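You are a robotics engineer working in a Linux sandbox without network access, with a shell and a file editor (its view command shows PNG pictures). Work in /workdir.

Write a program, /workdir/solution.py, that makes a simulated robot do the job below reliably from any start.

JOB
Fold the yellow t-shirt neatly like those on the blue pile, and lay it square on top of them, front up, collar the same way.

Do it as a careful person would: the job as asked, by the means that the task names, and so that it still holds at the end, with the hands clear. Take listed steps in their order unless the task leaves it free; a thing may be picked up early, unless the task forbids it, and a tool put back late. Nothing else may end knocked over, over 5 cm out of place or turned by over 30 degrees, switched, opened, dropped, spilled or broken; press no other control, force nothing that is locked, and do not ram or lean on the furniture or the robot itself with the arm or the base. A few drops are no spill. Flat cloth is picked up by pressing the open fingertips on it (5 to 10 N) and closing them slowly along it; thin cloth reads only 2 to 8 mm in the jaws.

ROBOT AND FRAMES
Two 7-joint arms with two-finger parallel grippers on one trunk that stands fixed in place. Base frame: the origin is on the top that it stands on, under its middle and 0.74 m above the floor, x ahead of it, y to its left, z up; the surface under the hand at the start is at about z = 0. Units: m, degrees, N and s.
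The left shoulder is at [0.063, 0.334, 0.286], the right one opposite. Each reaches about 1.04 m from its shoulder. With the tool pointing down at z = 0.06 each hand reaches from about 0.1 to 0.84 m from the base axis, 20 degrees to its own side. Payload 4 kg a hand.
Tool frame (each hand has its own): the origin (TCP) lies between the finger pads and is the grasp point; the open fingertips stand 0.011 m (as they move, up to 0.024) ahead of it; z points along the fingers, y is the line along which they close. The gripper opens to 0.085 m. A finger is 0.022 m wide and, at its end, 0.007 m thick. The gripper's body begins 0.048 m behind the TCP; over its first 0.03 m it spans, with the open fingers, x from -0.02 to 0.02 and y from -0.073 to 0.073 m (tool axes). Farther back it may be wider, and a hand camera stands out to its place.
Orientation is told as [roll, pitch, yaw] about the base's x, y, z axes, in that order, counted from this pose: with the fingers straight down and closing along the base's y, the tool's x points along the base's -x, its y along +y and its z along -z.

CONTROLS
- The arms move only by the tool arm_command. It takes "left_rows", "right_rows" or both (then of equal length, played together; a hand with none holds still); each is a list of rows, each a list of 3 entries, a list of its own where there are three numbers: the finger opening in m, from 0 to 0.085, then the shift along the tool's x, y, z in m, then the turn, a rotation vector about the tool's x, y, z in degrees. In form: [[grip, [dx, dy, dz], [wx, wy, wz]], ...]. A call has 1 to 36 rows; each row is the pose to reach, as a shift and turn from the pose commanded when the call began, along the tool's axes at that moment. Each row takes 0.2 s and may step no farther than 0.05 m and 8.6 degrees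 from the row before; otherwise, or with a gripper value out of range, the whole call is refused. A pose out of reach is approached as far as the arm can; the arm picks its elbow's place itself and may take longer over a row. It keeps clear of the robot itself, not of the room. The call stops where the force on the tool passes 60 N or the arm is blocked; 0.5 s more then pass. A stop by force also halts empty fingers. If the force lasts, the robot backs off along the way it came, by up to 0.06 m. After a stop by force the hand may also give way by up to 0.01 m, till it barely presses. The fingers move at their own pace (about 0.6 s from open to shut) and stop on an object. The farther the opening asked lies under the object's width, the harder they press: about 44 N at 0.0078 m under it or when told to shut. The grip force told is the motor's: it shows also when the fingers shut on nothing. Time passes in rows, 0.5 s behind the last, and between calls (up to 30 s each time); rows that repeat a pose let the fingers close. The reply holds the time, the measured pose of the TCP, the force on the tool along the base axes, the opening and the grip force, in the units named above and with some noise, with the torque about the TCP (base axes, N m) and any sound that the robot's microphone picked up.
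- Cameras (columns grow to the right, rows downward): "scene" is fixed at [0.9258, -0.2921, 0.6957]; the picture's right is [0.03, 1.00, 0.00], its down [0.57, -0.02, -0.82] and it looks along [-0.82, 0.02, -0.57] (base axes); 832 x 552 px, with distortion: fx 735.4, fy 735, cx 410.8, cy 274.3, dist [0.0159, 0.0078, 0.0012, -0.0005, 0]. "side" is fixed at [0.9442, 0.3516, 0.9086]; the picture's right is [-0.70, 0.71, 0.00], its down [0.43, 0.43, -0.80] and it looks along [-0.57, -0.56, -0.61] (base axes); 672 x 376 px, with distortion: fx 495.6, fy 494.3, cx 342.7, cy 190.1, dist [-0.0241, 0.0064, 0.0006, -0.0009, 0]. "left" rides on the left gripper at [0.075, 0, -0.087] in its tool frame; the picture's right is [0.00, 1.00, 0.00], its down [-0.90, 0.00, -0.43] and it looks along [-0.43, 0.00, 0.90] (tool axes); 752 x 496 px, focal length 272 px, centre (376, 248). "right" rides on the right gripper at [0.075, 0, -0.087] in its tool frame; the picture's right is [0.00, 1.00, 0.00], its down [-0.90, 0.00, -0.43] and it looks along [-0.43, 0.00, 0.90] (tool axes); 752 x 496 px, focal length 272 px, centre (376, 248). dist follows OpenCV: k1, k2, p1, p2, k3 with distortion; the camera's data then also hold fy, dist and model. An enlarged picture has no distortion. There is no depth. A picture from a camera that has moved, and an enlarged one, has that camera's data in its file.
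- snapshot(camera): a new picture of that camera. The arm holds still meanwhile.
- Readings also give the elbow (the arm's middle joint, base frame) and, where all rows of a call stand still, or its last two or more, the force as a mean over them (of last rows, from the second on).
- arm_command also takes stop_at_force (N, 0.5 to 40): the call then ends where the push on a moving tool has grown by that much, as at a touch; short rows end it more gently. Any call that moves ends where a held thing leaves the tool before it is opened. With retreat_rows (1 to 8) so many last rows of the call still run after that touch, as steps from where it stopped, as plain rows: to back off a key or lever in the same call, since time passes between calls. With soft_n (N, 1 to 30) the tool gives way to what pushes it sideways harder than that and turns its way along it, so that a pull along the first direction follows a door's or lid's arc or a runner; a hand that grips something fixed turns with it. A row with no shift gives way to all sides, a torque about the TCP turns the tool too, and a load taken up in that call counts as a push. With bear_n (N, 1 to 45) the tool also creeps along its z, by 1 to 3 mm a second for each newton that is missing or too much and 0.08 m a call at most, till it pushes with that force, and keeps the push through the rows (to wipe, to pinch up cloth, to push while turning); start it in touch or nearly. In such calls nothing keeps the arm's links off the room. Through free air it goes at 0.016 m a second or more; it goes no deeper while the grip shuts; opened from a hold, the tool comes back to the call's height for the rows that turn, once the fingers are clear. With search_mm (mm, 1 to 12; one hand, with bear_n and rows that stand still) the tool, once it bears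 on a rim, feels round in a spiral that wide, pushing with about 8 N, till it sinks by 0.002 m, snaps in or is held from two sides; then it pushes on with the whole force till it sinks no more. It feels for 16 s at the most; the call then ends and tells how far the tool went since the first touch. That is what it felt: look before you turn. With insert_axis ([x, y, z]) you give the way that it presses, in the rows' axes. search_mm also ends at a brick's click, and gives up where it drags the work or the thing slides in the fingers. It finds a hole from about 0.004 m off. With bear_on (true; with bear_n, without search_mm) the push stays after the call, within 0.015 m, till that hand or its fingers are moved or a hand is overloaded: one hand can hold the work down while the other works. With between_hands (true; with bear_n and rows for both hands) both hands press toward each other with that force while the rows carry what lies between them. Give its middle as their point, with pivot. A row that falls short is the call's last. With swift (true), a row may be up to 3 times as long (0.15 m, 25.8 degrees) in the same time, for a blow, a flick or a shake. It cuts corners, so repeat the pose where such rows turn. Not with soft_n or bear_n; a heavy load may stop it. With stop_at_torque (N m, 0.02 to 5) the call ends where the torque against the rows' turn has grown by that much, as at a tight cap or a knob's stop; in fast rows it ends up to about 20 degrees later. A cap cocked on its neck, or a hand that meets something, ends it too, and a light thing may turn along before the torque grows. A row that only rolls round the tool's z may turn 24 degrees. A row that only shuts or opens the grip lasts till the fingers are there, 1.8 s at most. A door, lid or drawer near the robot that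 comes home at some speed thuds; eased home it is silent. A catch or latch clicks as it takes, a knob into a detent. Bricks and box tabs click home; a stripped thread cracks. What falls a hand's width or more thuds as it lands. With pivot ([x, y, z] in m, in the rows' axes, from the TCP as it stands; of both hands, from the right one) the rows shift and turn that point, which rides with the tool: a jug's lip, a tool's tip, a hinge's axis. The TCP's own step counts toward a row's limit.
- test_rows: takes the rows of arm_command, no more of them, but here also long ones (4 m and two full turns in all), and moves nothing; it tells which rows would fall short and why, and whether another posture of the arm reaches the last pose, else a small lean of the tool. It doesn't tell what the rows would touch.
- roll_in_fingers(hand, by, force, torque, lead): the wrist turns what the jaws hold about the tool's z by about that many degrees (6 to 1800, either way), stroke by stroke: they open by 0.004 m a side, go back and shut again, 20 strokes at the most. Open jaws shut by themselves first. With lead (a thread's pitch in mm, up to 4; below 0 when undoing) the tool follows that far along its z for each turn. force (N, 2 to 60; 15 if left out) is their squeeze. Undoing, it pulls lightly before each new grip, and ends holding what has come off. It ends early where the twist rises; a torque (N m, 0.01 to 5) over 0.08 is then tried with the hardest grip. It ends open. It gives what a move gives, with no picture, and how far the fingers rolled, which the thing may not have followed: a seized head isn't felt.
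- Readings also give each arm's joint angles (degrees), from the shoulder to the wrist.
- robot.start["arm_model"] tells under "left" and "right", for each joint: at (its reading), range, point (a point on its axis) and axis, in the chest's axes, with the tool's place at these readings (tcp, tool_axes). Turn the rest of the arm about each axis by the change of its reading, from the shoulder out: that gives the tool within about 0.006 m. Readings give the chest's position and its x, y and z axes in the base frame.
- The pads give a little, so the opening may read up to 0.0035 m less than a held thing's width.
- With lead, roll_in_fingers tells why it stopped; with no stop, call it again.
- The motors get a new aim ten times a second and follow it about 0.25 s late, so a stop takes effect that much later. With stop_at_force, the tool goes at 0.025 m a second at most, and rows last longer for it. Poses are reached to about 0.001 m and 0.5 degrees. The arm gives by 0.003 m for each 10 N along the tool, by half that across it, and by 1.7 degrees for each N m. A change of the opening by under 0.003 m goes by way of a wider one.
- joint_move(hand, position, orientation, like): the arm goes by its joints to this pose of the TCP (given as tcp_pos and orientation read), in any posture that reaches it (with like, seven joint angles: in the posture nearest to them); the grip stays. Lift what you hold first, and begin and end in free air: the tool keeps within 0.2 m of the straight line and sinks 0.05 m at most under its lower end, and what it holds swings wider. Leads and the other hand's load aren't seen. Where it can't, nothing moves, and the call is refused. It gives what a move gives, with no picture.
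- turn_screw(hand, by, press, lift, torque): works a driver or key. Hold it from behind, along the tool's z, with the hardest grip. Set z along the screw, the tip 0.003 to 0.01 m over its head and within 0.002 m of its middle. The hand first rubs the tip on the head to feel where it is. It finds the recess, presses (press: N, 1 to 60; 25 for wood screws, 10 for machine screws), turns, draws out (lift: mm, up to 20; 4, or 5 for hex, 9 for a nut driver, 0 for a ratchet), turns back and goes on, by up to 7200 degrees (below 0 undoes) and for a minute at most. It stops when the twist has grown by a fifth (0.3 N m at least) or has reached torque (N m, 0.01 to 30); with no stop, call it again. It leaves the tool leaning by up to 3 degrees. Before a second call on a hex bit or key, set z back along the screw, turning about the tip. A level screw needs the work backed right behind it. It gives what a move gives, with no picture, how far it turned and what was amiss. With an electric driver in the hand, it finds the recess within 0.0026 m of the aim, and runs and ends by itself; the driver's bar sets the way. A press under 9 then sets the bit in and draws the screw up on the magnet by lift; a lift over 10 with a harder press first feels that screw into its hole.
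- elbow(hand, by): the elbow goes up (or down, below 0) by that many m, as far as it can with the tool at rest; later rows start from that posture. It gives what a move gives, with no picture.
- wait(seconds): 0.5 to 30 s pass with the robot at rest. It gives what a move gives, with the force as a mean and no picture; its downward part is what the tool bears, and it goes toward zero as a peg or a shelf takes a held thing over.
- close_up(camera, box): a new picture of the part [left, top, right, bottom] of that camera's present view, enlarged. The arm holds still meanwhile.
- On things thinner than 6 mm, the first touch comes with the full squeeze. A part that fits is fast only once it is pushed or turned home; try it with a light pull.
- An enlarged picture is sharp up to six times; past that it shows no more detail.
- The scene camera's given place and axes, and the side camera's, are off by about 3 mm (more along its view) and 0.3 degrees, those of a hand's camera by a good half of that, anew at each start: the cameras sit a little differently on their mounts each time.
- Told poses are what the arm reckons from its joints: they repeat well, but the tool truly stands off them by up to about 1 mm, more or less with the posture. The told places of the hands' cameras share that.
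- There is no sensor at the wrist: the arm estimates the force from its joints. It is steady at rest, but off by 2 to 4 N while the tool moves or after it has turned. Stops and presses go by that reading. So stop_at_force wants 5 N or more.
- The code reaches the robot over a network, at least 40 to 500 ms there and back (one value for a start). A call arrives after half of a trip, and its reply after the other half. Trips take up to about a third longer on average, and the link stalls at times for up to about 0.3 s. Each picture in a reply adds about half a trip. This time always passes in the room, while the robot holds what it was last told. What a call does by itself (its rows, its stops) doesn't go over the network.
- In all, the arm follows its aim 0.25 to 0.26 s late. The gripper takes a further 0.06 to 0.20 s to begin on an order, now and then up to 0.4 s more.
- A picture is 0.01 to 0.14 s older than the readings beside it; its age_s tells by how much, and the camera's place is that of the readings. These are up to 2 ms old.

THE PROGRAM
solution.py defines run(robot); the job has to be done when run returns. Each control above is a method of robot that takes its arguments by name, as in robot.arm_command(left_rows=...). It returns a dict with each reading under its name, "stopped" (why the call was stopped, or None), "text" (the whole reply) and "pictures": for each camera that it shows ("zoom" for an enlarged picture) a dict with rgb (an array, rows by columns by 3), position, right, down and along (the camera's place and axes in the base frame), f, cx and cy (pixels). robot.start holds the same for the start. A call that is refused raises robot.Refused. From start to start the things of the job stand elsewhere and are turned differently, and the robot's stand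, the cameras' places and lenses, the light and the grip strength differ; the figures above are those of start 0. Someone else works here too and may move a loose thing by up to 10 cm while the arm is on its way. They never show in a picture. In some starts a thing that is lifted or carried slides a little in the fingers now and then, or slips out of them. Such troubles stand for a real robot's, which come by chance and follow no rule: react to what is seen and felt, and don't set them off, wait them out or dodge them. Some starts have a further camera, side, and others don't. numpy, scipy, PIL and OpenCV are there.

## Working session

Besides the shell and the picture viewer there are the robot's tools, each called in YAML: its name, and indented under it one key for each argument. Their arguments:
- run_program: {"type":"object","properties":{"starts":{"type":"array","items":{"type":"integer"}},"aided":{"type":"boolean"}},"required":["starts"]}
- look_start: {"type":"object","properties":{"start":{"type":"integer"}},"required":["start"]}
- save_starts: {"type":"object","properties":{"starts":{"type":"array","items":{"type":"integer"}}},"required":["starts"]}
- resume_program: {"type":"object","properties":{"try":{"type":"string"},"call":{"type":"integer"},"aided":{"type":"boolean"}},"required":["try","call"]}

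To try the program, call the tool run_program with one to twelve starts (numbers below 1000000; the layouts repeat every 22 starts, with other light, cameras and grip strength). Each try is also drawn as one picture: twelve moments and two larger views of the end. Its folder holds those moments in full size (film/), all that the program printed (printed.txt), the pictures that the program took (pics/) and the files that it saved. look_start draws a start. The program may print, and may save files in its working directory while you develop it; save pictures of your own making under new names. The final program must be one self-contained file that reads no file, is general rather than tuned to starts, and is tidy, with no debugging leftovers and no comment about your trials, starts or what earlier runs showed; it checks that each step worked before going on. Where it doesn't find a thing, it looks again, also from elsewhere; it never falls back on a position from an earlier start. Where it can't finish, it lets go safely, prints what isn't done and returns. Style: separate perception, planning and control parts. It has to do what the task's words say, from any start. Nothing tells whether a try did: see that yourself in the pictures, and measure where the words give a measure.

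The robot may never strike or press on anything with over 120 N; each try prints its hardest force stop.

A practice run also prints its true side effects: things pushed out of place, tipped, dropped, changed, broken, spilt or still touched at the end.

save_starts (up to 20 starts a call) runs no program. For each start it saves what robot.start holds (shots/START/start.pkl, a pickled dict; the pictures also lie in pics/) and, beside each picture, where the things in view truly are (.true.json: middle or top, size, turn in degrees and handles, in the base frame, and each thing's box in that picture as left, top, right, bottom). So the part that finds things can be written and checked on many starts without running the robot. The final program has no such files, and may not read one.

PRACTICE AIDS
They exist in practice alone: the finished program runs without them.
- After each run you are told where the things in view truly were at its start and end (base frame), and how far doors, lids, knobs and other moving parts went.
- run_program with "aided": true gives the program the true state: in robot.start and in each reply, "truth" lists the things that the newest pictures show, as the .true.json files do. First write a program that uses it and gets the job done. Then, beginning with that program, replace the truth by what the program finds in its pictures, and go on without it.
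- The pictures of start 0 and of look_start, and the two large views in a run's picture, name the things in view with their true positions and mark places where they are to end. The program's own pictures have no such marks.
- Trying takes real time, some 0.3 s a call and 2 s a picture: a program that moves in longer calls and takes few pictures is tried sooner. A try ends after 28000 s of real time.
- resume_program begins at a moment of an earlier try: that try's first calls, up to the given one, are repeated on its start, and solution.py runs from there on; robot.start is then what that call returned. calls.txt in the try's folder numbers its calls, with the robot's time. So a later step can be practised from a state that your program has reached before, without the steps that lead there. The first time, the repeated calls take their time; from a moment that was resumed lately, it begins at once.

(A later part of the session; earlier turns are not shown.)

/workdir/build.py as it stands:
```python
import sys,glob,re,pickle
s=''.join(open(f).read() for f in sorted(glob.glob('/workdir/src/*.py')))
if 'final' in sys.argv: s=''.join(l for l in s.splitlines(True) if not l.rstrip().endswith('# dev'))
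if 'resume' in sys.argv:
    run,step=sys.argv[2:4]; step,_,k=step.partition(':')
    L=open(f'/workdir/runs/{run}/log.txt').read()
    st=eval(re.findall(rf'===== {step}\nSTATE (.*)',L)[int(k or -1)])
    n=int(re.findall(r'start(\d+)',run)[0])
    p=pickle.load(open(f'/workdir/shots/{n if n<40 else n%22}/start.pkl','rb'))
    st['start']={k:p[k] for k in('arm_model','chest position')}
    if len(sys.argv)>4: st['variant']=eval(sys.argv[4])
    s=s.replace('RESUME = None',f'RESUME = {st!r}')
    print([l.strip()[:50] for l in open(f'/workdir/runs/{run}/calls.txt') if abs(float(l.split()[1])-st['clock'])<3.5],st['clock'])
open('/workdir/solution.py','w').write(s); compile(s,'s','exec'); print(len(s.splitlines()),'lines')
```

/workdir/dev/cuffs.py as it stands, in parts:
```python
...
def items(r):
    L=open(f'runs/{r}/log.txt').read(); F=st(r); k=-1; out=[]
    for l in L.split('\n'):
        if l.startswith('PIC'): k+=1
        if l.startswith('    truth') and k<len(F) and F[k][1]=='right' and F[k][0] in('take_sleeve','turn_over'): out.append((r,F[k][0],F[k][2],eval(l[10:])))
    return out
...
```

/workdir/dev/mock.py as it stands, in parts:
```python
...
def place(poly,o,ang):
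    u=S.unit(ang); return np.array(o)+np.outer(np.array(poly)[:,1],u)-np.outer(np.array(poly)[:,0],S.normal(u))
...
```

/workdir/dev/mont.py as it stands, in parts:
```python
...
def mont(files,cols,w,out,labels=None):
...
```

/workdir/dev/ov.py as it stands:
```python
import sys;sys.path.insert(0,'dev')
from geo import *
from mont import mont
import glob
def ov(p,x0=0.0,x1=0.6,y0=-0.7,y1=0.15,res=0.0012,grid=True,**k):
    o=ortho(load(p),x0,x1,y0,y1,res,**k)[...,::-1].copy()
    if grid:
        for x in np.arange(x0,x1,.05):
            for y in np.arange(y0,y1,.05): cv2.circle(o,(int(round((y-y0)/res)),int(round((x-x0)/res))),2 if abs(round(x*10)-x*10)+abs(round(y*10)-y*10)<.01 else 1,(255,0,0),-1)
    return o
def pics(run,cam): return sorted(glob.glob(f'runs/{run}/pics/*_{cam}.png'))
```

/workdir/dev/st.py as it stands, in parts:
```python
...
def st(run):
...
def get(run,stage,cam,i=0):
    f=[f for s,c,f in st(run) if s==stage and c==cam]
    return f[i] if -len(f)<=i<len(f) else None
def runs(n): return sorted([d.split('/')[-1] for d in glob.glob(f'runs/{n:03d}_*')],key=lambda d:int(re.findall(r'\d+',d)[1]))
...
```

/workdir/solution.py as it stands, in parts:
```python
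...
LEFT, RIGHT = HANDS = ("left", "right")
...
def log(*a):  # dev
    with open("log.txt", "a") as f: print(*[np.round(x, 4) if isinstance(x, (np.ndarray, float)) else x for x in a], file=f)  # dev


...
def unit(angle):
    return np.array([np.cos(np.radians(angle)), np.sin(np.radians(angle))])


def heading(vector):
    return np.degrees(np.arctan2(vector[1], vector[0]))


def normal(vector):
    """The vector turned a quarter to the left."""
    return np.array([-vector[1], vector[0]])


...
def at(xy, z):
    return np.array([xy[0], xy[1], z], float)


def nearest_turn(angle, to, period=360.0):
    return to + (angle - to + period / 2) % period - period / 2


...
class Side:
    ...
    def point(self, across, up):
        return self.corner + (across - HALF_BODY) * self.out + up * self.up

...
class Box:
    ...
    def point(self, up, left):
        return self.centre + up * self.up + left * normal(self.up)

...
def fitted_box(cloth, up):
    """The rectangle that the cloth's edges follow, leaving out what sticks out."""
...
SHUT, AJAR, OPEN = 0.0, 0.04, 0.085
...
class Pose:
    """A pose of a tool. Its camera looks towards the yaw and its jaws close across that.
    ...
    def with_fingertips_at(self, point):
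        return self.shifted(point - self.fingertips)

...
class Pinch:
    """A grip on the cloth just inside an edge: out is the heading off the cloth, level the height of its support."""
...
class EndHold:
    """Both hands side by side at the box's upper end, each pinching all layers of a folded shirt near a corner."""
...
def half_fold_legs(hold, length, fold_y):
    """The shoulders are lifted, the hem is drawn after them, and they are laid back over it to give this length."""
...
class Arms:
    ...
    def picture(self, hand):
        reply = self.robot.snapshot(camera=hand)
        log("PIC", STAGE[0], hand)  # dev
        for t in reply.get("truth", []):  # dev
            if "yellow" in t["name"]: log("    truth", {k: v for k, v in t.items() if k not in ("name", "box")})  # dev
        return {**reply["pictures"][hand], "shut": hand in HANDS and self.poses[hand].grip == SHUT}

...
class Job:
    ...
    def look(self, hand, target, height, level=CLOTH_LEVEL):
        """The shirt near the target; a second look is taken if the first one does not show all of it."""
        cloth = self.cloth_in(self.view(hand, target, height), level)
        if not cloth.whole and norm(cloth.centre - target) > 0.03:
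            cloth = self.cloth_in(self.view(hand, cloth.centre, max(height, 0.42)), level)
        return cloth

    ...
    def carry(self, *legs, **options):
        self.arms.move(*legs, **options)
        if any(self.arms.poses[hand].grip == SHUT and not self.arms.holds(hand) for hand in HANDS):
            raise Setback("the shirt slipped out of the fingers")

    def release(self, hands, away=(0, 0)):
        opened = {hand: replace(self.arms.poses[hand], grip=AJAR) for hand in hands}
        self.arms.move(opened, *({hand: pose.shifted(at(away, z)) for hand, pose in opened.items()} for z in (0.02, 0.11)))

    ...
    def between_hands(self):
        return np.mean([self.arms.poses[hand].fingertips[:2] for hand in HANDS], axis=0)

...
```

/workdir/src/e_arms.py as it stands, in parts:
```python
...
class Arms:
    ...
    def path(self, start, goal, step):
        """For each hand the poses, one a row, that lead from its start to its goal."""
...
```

View /workdir/runs/014_start95/film.png

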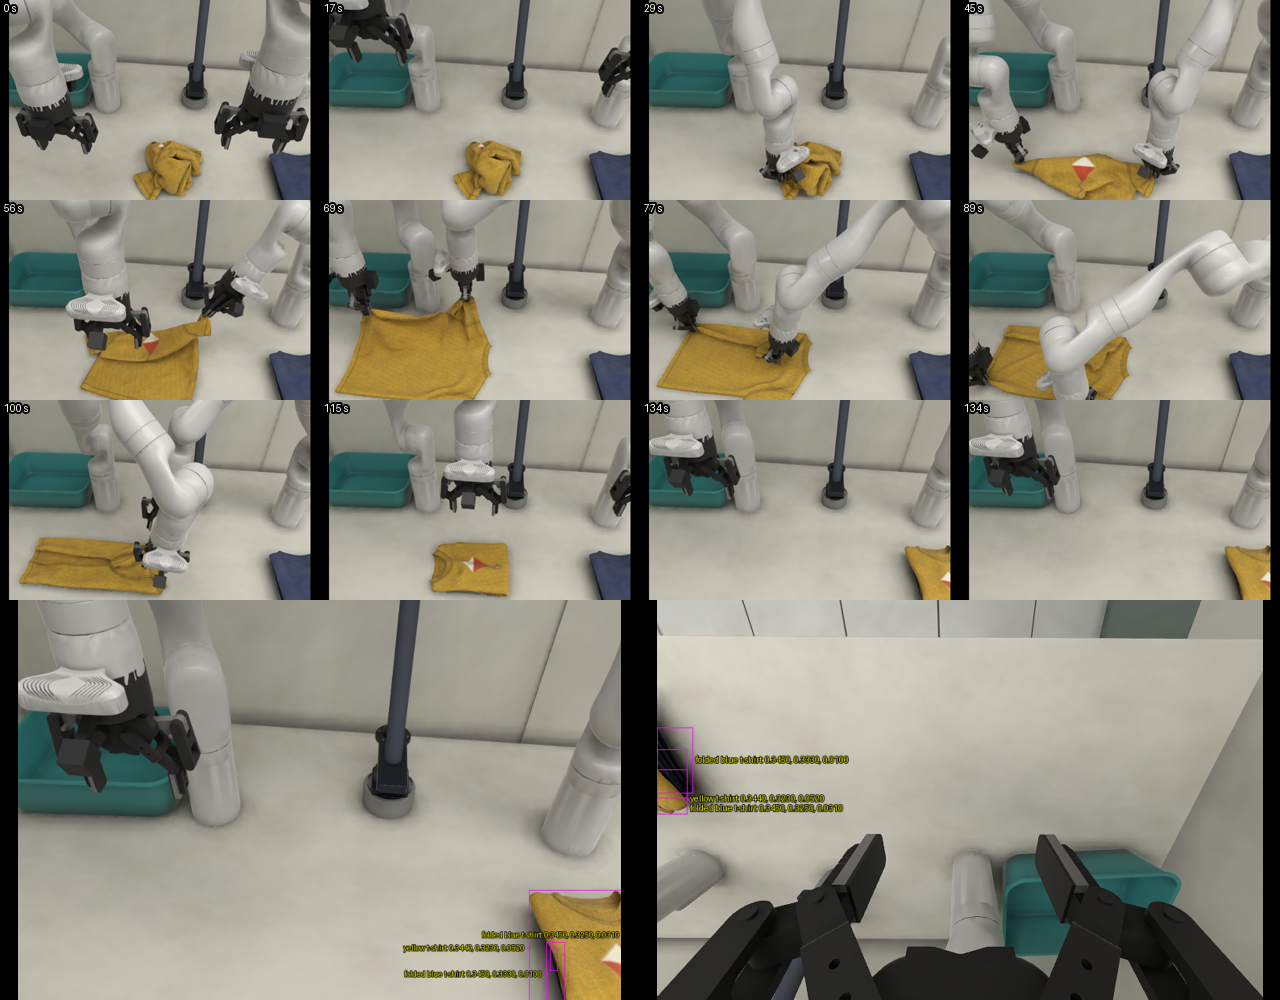

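```bash
cd /workdir; cp -r src dev/src_014; cat > dev/exp.py <<'E'


class SideHold:
    def __init__(self, box, cloth, back=0.03, inset=0.012, opening=0.04):
        self.box, self.back = box, back
        self.pinches = {}
        for hand, sign, lean in ((LEFT, -1, 22), (RIGHT, 1, -5)):
            out = sign * normal(box.up)
            rim = cloth.rim(box.point(box.length / 2 - back, 0), out)
            self.pinches[hand] = Pinch(rim - inset * out, heading(out), nearest_turn(heading(box.up), 240), lean * box.up,
                                       box.height + 0.0005, opening)
        self.middle = np.mean([pinch.point for pinch in self.pinches.values()], axis=0)

    def leg(self, middle, z, turn=0.0):
        up = unit(heading(self.box.up) + turn)
        poses = {}
        for hand, pinch in self.pinches.items():
            tips = at(middle + (pinch.point - self.middle) @ normal(self.box.up) * normal(up), z)
            poses[hand] = Pose(tips, pinch.yaw + turn, SHUT, (pinch.lean @ self.box.up) * up).with_fingertips_at(tips)
        return poses


class CollarHold:
    def __init__(self, box, cloth, inset=0.02, opening=0.05):
        self.box, self.back = box, inset
        self.pinches = {}
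        for hand, sign in ((LEFT, -1), (RIGHT, 1)):
            rim = cloth.rim(box.point(box.length / 2 - 0.03, sign * 0.066), box.up)
            self.pinches[hand] = Pinch(rim - inset * box.up, heading(box.up), nearest_turn(heading(box.up) + 90, 180, 180),
                                       -9 * sign * normal(box.up), box.height + 0.0005, opening)
        self.middle = np.mean([pinch.point for pinch in self.pinches.values()], axis=0)

    def leg(self, middle, z, turn=0.0):
        rot = lambda v: norm(v) * unit(heading(v) + turn)
        poses = {}
        for hand, pinch in self.pinches.items():
            tips = at(middle + rot(pinch.point - self.middle), z)
            poses[hand] = Pose(tips, pinch.yaw + turn, SHUT, rot(pinch.lean)).with_fingertips_at(tips)
        return poses


def fold_in_half(self):
    mode = VARIANT[1]
    cloth = self.look(RIGHT, self.expected, 0.33, 0.008)
    strip = fitted_box(cloth, unit(90))
    log("strip", strip, strip.beyond(cloth.outline))
    hold = EndHold(strip, cloth, 0.018, 0.05)
    self.pinch(cloth, hold.pinches)
    pile = self.pile
    global FOLD_LOOP
    FOLD_LOOP = VARIANT[2]
    self.carry(*half_fold_legs(hold, self.pile.length, self.place.half_fold_y), step=0.04)
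    self.expected = self.between_hands() + 0.07 * strip.up
    self.release(HANDS)
    cloth = self.look(RIGHT, self.expected, 0.28, 0.012)
    box = fitted_box(cloth, unit(-90))
    log("bundle", box, box.beyond(cloth.outline))
    hold = (SideHold if mode == "side" else CollarHold)(box, cloth, *VARIANT[3:])
    self.pinch(cloth, hold.pinches)
    turn = nearest_turn(heading(pile.up) - heading(box.up), 0)
    hang = box.length - hold.back
    beyond = pile.point(-pile.length / 2 - 0.025, 0)
    start = hold.middle - 0.08 * box.up
    self.carry(hold.leg(hold.middle - 0.02 * box.up, 0.08), hold.leg(start, 0.17),
               *(hold.leg(start + share * (beyond - start), pile.height + hang + 0.025, spin * turn) for share, spin in ((0.1, 0.2), (0.5, 0.7), (1, 1))), step=0.035)
    for cam in ("scene", "side"):
        with suppress(Exception): self.arms.picture(cam)
    self.arms.picture(RIGHT)
    self.carry(hold.leg(beyond, pile.height + hang - 0.025, turn), hold.leg(pile.point(box.length / 2 - hold.back, 0), pile.height + 0.012, turn), step=0.03)
    self.arms.picture(RIGHT)
    self.release(HANDS)
    self.layings = 9
    return self.check


Job.fold_in_half = fold_in_half
GIVE_UP = 0
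E
python3 - <<'E'
s=open('build.py').read()
s=s.replace("open('/workdir/solution.py','w')","import os\nif os.environ.get('EXP'): s+=open('/workdir/dev/'+os.environ['EXP']+'.py').read()\nopen('/workdir/solution.py','w')")
open('build.py','w').write(s)
E
EXP=exp python3 build.py resume 014_start95 fold_in_half "(1,'side',0.02,0.035)"; for r in runs/014_*; do grep -A1 -m1 "PIC pick_up right" $r/log.txt | grep truth | cut -c1-330;  done
```

```text
['50 92.6 s arm_command', '51 94.5 s arm_command', '52 97.5 s arm_command', '53 97.5 s snapshot'] 94.5
1386 lines
    truth {'centre': [0.323, -0.243, 0.014], 'corners': [[0.23, -0.158, 0.005], [0.243, -0.347, 0.009], [0.412, -0.336, 0.027], [0.4, -0.144, 0.012]], 'top_z': 0.04, 'own_corners': [[0.344, -0.336, 0.01], [0.294, -0.343, 0.008], [0.38, -0.258, 0.02], [0.355, -0.248, 0.008]], 'lies_open': 0.25, 'neck': [0.34, -0.354, 0.01]}
    truth {'centre': [0.314, -0.134, 0.015], 'corners': [[0.209, -0.063, 0.011], [0.233, -0.241, 0.002], [0.407, -0.218, 0.002], [0.387, -0.035, 0.009]], 'top_z': 0.067, 'own_corners': [[0.344, -0.215, 0.01], [0.279, -0.228, 0.007], [0.352, -0.147, 0.027], [0.402, -0.115, 0.011]], 'lies_open': 0.24, 'neck': [0.331, -0.188, 0.031
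    truth {'centre': [0.328, -0.096, 0.015], 'corners': [[0.246, -0.202, 0.018], [0.395, -0.213, 0.024], [0.42, -0.004, 0.021], [0.243, -0.003, 0.023]], 'top_z': 0.045, 'own_corners': [[0.355, -0.187, 0.009], [0.309, -0.189, 0.007], [0.34, -0.066, 0.021], [0.334, -0.13, 0.005]], 'lies_open': 0.27, 'neck': [0.316, -0.211, 0.011]}
    truth {'centre': [0.296, -0.182, 0.015], 'corners': [[0.203, -0.107, 0.011], [0.23, -0.298, 0.026], [0.385, -0.284, 0.021], [0.365, -0.074, 0.017]], 'top_z': 0.04, 'own_corners': [[0.318, -0.256, 0.014], [0.288, -0.256, 0.005], [0.326, -0.205, 0.035], [0.393, -0.164, 0.001]], 'lies_open': 0.26, 'neck': [0.317, -0.293, 0.002]
    truth {'centre': [0.323, -0.116, 0.014], 'corners': [[0.228, -0.03, 0.012], [0.26, -0.233, 0.028], [0.413, -0.206, 0.019], [0.399, -0.019, 0.024]], 'top_z': 0.038, 'own_corners': [[0.347, -0.202, 0.015], [0.297, -0.209, 0.006], [0.377, -0.143, 0.024], [0.354, -0.096, 0.009]], 'lies_open': 0.25, 'neck': [0.34, -0.225, 0.003]}
    truth {'centre': [0.327, -0.241, 0.016], 'corners': [[0.238, -0.153, 0.011], [0.26, -0.347, 0.036], [0.395, -0.345, 0.021], [0.41, -0.145, 0.022]], 'top_z': 0.046, 'own_corners': [[0.356, -0.314, 0.008], [0.296, -0.317, 0.005], [0.376, -0.252, 0.025], [0.313, -0.291, 0.005]], 'lies_open': 0.24, 'neck': [0.325, -0.353, 0.006]
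    truth {'centre': [0.328, -0.118, 0.013], 'corners': [[0.235, -0.019, 0.012], [0.262, -0.243, 0.011], [0.415, -0.227, 0.007], [0.409, -0.014, 0.018]], 'top_z': 0.037, 'own_corners': [[0.331, -0.181, 0.008], [0.288, -0.183, 0.006], [0.377, -0.152, 0.021], [0.381, -0.18, 0.012]], 'lies_open': 0.27, 'neck': [0.341, -0.239, 0.002
    truth {'centre': [0.326, -0.114, 0.014], 'corners': [[0.232, -0.029, 0.008], [0.245, -0.226, 0.021], [0.408, -0.216, 0.023], [0.405, -0.014, 0.019]], 'top_z': 0.036, 'own_corners': [[0.338, -0.196, 0.012], [0.299, -0.207, 0.007], [0.381, -0.149, 0.017], [0.333, -0.138, 0.007]], 'lies_open': 0.25, 'neck': [0.326, -0.224, 0.00
    truth {'centre': [0.328, -0.238, 0.014], 'corners': [[0.249, -0.142, 0.015], [0.241, -0.333, 0.004], [0.4, -0.348, 0.024], [0.414, -0.142, 0.019]], 'top_z': 0.048, 'own_corners': [[0.367, -0.324, 0.01], [0.304, -0.33, 0.007], [0.384, -0.254, 0.028], [0.277, -0.276, 0.01]], 'lies_open': 0.25, 'neck': [0.31, -0.346, 0.008]}
```

```bash
cd /workdir; EXP=exp python3 build.py resume 014_start95 fold_in_half "(1,'side',0.033,0.04)"
```

```text
['50 92.6 s arm_command', '51 94.5 s arm_command', '52 97.5 s arm_command', '53 97.5 s snapshot'] 94.5
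1386 lines
```

resume_program:
  try: "014_start95"
  call: 51
  aided: true

```text
start 95: the program ran to its end; ended at 134 s after 22 calls; force stops 0; side effects: none; picture: runs/015_start95/film.png
truly, at the start (base frame, m): yellow t-shirt middle [0.324, -0.065, 0.035], its own corners (two of the hem, then the upper outer ends) [[0.368, -0.052, 0.003], [0.327, -0.052, 0.001], [0.267, 0.0, 0.001], [0.358, -0.163, 0.001]], the middle of its top edge [0.273, -0.087, 0.007], 21% lying open; folded blue t-shirt middle [0.339, 0.325, 0.031], turned 91.0 degrees; folded blue t-shirt middle [0.34, 0.334, 0.01], turned 89.0 degrees
truly, at the end (base frame, m): yellow t-shirt middle [0.355, 0.326, 0.055], its own corners (two of the hem, then the upper outer ends) [[0.271, 0.311, 0.053], [0.269, 0.354, 0.049], [0.33, 0.28, 0.067], [0.364, 0.261, 0.051]], the middle of its top edge [0.243, 0.318, 0.043], 25% lying open; folded blue t-shirt middle [0.335, 0.325, 0.031], turned 92.0 degrees; folded blue t-shirt middle [0.336, 0.333, 0.01], turned 89.0 degrees
Done: the shirt lies folded on the pile.
```

```bash
cd /workdir; cat > dev/one.py <<'E'
import sys; sys.path.insert(0,'dev')
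from st import *
r=runs(int(sys.argv[1]))[0]
L=open(f'runs/{r}/log.txt').read()
pile=eval(re.findall(r'STATE (.*)',L)[-1])['pile'][0]
ims=[];lab=[]
for k,(s,c,f) in enumerate(st(r)):
    if len(sys.argv)>2 and k not in eval(sys.argv[2]): continue
    im=cv2.imread(f)
    if s=='check' and c=='left': im=ov(f,pile[0]-0.16,pile[0]+0.16,pile[1]-0.24,pile[1]+0.24,res=0.48/600,z=0.055,grid=False)
    ims.append(cv2.resize(im,(600,400))); lab.append(f'{k} {s} {c}')
mont(ims,3,560,'dev/m.png',lab)
E
python3 dev/one.py 15 "range(2,11)"; grep -v "^STATE" runs/015_start95/log.txt | sed -n '/^bundle/,$p' | grep -v "PIC" | uniq | cut -c1-300 | head -40; grep -B1 "^bundle" runs/015_start95/log.txt | cut -c1-400
```

```text
bundle Box(centre=array([ 0.318, -0.128]), up=array([ 0.08 , -0.997]), length=0.2159623315048372, width=0.1759998219110901, height=0.0) [0.002 0.001 0.002 0.004]
pinch {'left': Pinch(point=array([ 0.251, -0.201]), out=-175.43168864126264, yaw=274.56831135873733, lean=array([  1.752, -21.93 ]), level=0.0005, opening=0.04), 'right': Pinch(point=array([ 0.397, -0.19 ]), out=4.56831135873737, yaw=274.56831135873733, lean=array([-0.398,  4.984]), level=0.0005, op
    clearance 0.0247
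[work/fold_in_half/pinch rows 14] t=117.0 wall=680
    l [ 0.25  -0.197  0.126] yaw 275 [  2. -22.] F [2.9, -2.3, 0.0] gap 0.0403 0.0 q [  63   33   -4  102  -11   24 -151] err 0.0005
    r [ 0.397 -0.191  0.125] yaw 275 [-0.  5.] F [-2.8, -3.5, -2.3] gap 0.0396 0.1 q [-20  34 -55 117  33  45  42] err 0.0002
    truth {'centre': [0.323, -0.119, 0.014], 'corners': [[0.228, -0.033, 0.018], [0.241, -0.219, 0.012], [0.411, -0.215, 0.027], [0.4, -0.017, 0.016]], 'top_z': 0.044, 'own_corners': [[0.339, -0.203, 0.012], [0.297, -0.211, 0.006], [0.375, -0.14, 0.025], [0.386, -0.11, 0.009]], 'lies_open': 0.25, 'n
    changed 0.031 seen 0.8256
    clearance 0.0247
[work/fold_in_half/pinch rows 6] t=118.9 wall=700
    l [ 0.258 -0.198  0.034] yaw 275 [  2. -22.] F [10.2, -3.1, 8.8] gap 0.0055 42.6 q [  61   44   -7  106  -14    9 -147] err 0.0100
    r [ 0.396 -0.19   0.031] yaw 275 [-0.  5.] F [-3.8, -3.4, 16.0] gap 0.0048 42.5 q [ -9  42 -39 122  46  29  31] err 0.0062
    clearance 0.0167
[work/fold_in_half/carry rows 26] t=124.7 wall=775
    l [0.489 0.406 0.264] yaw 182 [-22.  -1.] F [5.6, -8.4, -1.4] gap 0.0048 42.9 q [-11  36  -5  68   4  98   4] err 0.0011
    r [0.483 0.261 0.266] yaw 182 [11.  8.] F [-2.0, 1.2, -1.8] gap 0.0041 42.5 q [ 51  57 -24  27  26  86 -60] err 0.0025
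    truth {'centre': [0.512, 0.332, 0.186], 'corners': [[0.449, 0.401, 0.242], [0.458, 0.258, 0.253], [0.547, 0.243, 0.126], [0.538, 0.424, 0.12]], 'top_z': 0.267, 'own_corners': [[0.47, 0.317, 0.223], [0.468, 0.367, 0.221], [0.527, 0.285, 0.225], [0.508, 0.265, 0.181]], 'lies_open': 0.11, 'neck': [
    truth {'centre': [0.512, 0.332, 0.186], 'corners': [[0.449, 0.401, 0.242], [0.458, 0.258, 0.253], [0.546, 0.243, 0.126], [0.537, 0.424, 0.12]], 'top_z': 0.267, 'own_corners': [[0.47, 0.317, 0.223], [0.468, 0.367, 0.221], [0.527, 0.285, 0.225], [0.507, 0.265, 0.181]], 'lies_open': 0.11, 'neck': [
    truth {'centre': [0.512, 0.332, 0.186], 'corners': [[0.449, 0.401, 0.242], [0.458, 0.258, 0.253], [0.548, 0.243, 0.126], [0.538, 0.424, 0.121]], 'top_z': 0.267, 'own_corners': [[0.47, 0.317, 0.222], [0.468, 0.367, 0.221], [0.526, 0.284, 0.225], [0.507, 0.265, 0.181]], 'lies_open': 0.11, 'neck': 
    clearance 0.0279
[work/fold_in_half/carry rows 11] t=127.7 wall=820
    l [0.282 0.398 0.077] yaw 182 [-22.  -1.] F [7.3, -9.4, 1.6] gap 0.0048 43.1 q [-17  31  -6 124   8  47   2] err 0.0021
    r [0.278 0.254 0.079] yaw 182 [5. 0.] F [2.6, 2.8, 2.6] gap 0.0041 42.6 q [ 61  55 -24  66  28  62 -86] err 0.0039
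    truth {'centre': [0.354, 0.325, 0.054], 'corners': [[0.242, 0.392, 0.056], [0.252, 0.249, 0.07], [0.447, 0.238, 0.064], [0.446, 0.422, 0.049]], 'top_z': 0.08, 'own_corners': [[0.272, 0.308, 0.051], [0.269, 0.356, 0.047], [0.328, 0.279, 0.065], [0.363, 0.261, 0.051]], 'lies_open': 0.24, 'neck': [
    clearance 0.0279
[work/fold_in_half/release rows 4] t=130.3 wall=847
    l [0.281 0.398 0.185] yaw 182 [-22.  -1.] F [6.1, -4.5, -2.4] gap 0.0401 0.1 q [-18  16  -7 117   6  68   6] err 0.0004
    r [0.276 0.251 0.188] yaw 182 [5. 0.] F [-3.0, -1.4, -0.4] gap 0.0401 0.0 q [ 61  49 -25  57  24  76 -82] err 0.0007
===== check
[work/check/look/view rows 12] t=134.1 wall=851
    l [0.339 0.327 0.36 ] yaw 180 [-5.  0.] F [5.6, -3.1, -3.3] gap 0.0852 0.0 q [-11   0 -12  97   0  88   0] err 0.0005
    r [ 0.36  -0.299  0.33 ] yaw 180 [0. 0.] F [-3.3, -1.1, 0.9] gap 0.0852 0.0 q [ -6   0 -12 103   0  78  -6] err 0.0010
    truth {'centre': [0.355, 0.326, 0.055], 'corners': [[0.238, 0.399, 0.063], [0.25, 0.249, 0.065], [0.447, 0.238, 0.064], [0.446, 0.422, 0.047]], 'top_z': 0.079, 'own_corners': [[0.271, 0.311, 0.053], [0.269, 0.354, 0.049], [0.33, 0.28, 0.067], [0.364, 0.261, 0.051]], 'lies_open': 0.25, 'neck': [0
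result [-0.006 -0.002 -0.001 -0.004] Box(centre=array([0.348, 0.328]), up=array([-1.   , -0.019]), length=0.21413942459418872, width=0.17887247903955547, height=0.04099999999999998) [ 0.008 -0.     0.005  0.002] True
    truth {'centre': [0.355, 0.326, 0.055], 'corners': [[0.238, 0.399, 0.063], [0.25, 0.249, 0.065], [0.447, 0.238, 0.064], [0.446, 0.422, 0.047]], 'top_z': 0.079, 'own_corners': [[0.271, 0.311, 0.053], [0.269, 0.354, 0.049], [0.33, 0.28, 0.067], [0.364, 0.261, 0.051]], 'lies_open': 0.25, 'neck': [0
    truth {'centre': [0.323, -0.119, 0.014], 'corners': [[0.228, -0.033, 0.018], [0.241, -0.219, 0.012], [0.411, -0.215, 0.027], [0.4, -0.017, 0.016]], 'top_z': 0.044, 'own_corners': [[0.339, -0.203, 0.012], [0.297, -0.211, 0.006], [0.375, -0.14, 0.025], [0.386, -0.11, 0.009]], 'lies_open': 0.25, 'neck': [0.34, -0.233, 0.014]}
bundle Box(centre=array([ 0.318, -0.128]), up=array([ 0.08 , -0.997]), length=0.2159623315048372, width=0.1759998219110901, height=0.0) [0.002 0.001 0.002 0.004]
```

View /workdir/dev/m.png

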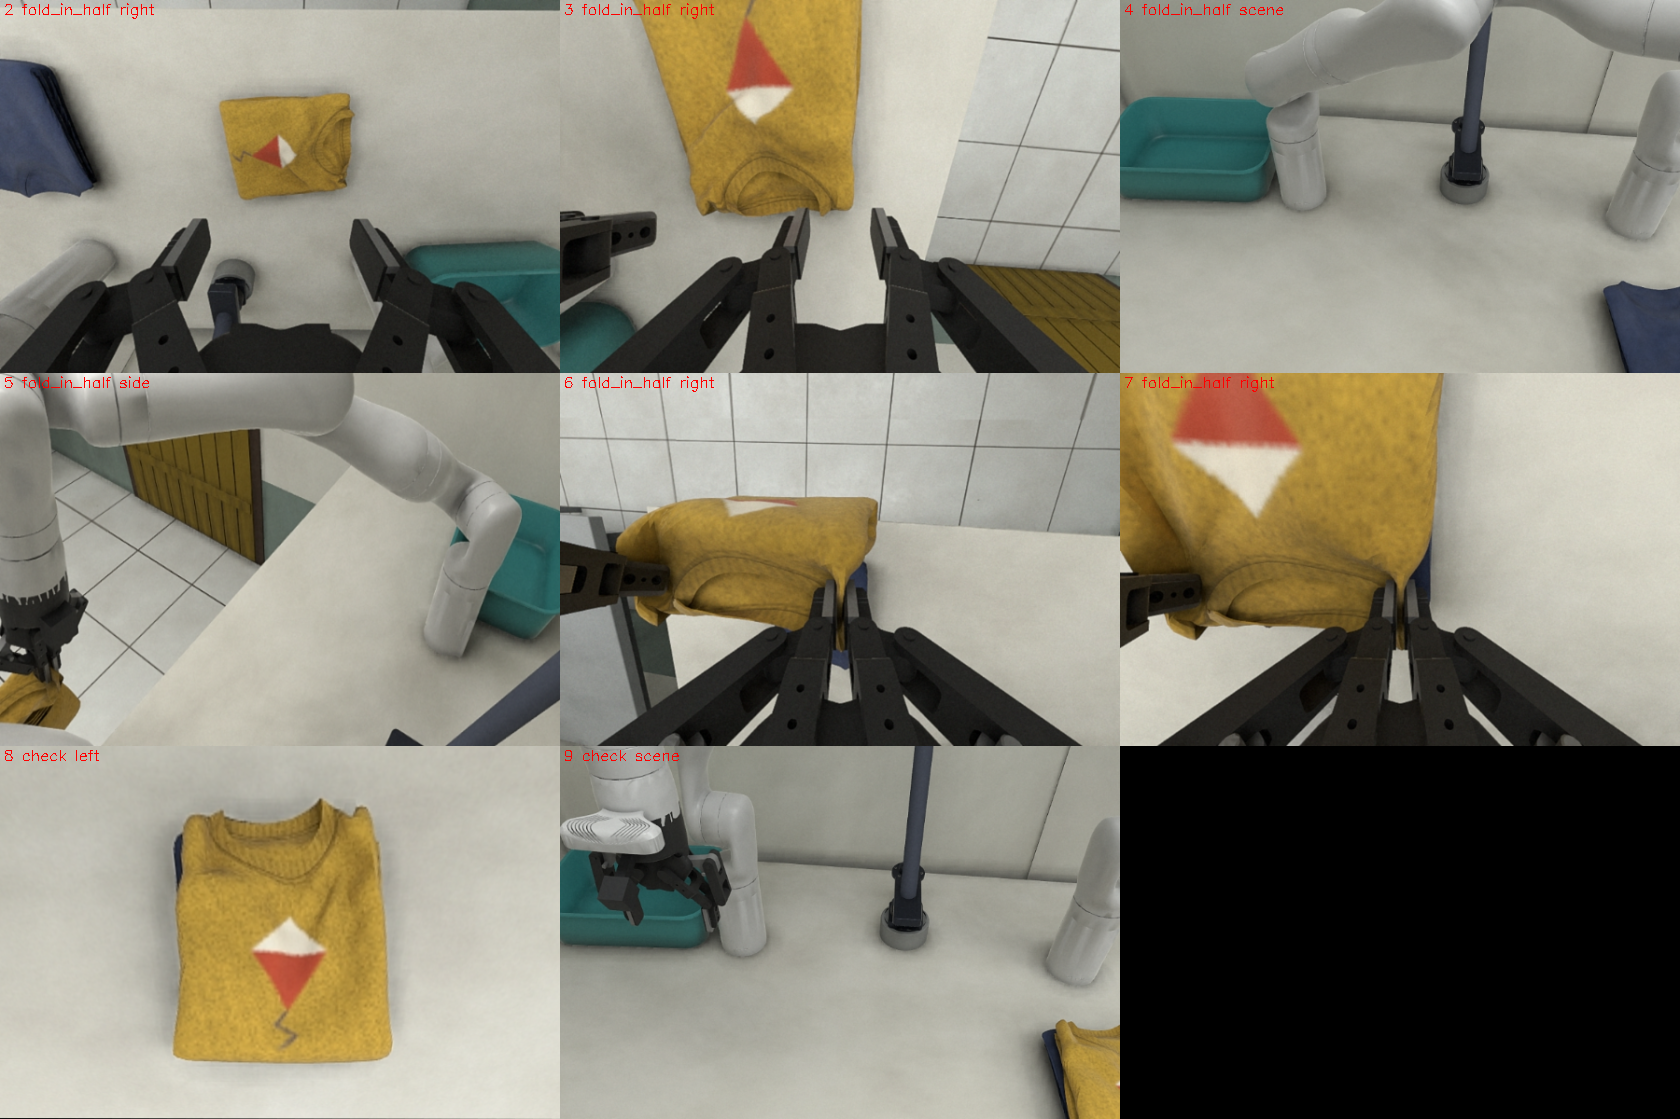

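```bash
cd /workdir; for r in runs/014_*; do echo $r $(grep "half widths" $r/log.txt | tail -1 | sed 's/.*half/half/'); done; python3 - <<'E'
import sys; sys.path.insert(0,'dev')
from st import *
ims=[];lab=[]
for r in runs(14):
    if r[9:] not in ('88','89','92','93','94','99'): continue
    L=open(f'runs/{r}/log.txt').read()
    y=float(re.findall(r'want \[ *\S+ +(\S+?) *\]',L)[0])
    for it in (('take_far_side','right',-2),('fold_in_half','right',0)):
        f=get(r,*it); ims.append(ov(f,0.1,0.55,y-0.04,y+0.48,res=0.52/480,grid=False)); lab.append(r[9:]+' '+f.split('/')[-1][:5])
mont(ims,4,480,'dev/m.png',lab)
E
```

```text
runs/014_start104 half widths [0.054 0.065 0.082 0.104 0.122 0.148 0.165]
runs/014_start105
runs/014_start108 half widths [0.092 0.089 0.093 0.095 0.094 0.094 0.094]
runs/014_start88 half widths [0.084 0.085 0.084 0.085 0.085 0.086 0.095]
runs/014_start89 half widths [0.087 0.09 0.089 0.087 0.086 0.083 0.09 ]
runs/014_start91 half widths [0.089 0.085 0.086 0.086 0.086 0.078 0.091]
runs/014_start92 half widths [0.081 0.082 0.087 0.088 0.089 0.09 0.099]
runs/014_start93 half widths [0.087 0.088 0.09 0.088 0.088 0.09 0.093]
runs/014_start94 half widths [0.075 0.076 0.074 0.074 0.074 0.071 0.083]
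runs/014_start95 half widths [0.093 0.097 0.094 0.093 0.091 0.092 0.096]
runs/014_start98 half widths [0.083 0.086 0.085 0.08 0.081 0.084 0.088]
runs/014_start99 half widths [0.085 0.086 0.08 0.075 0.071 0.074 0.081]
```

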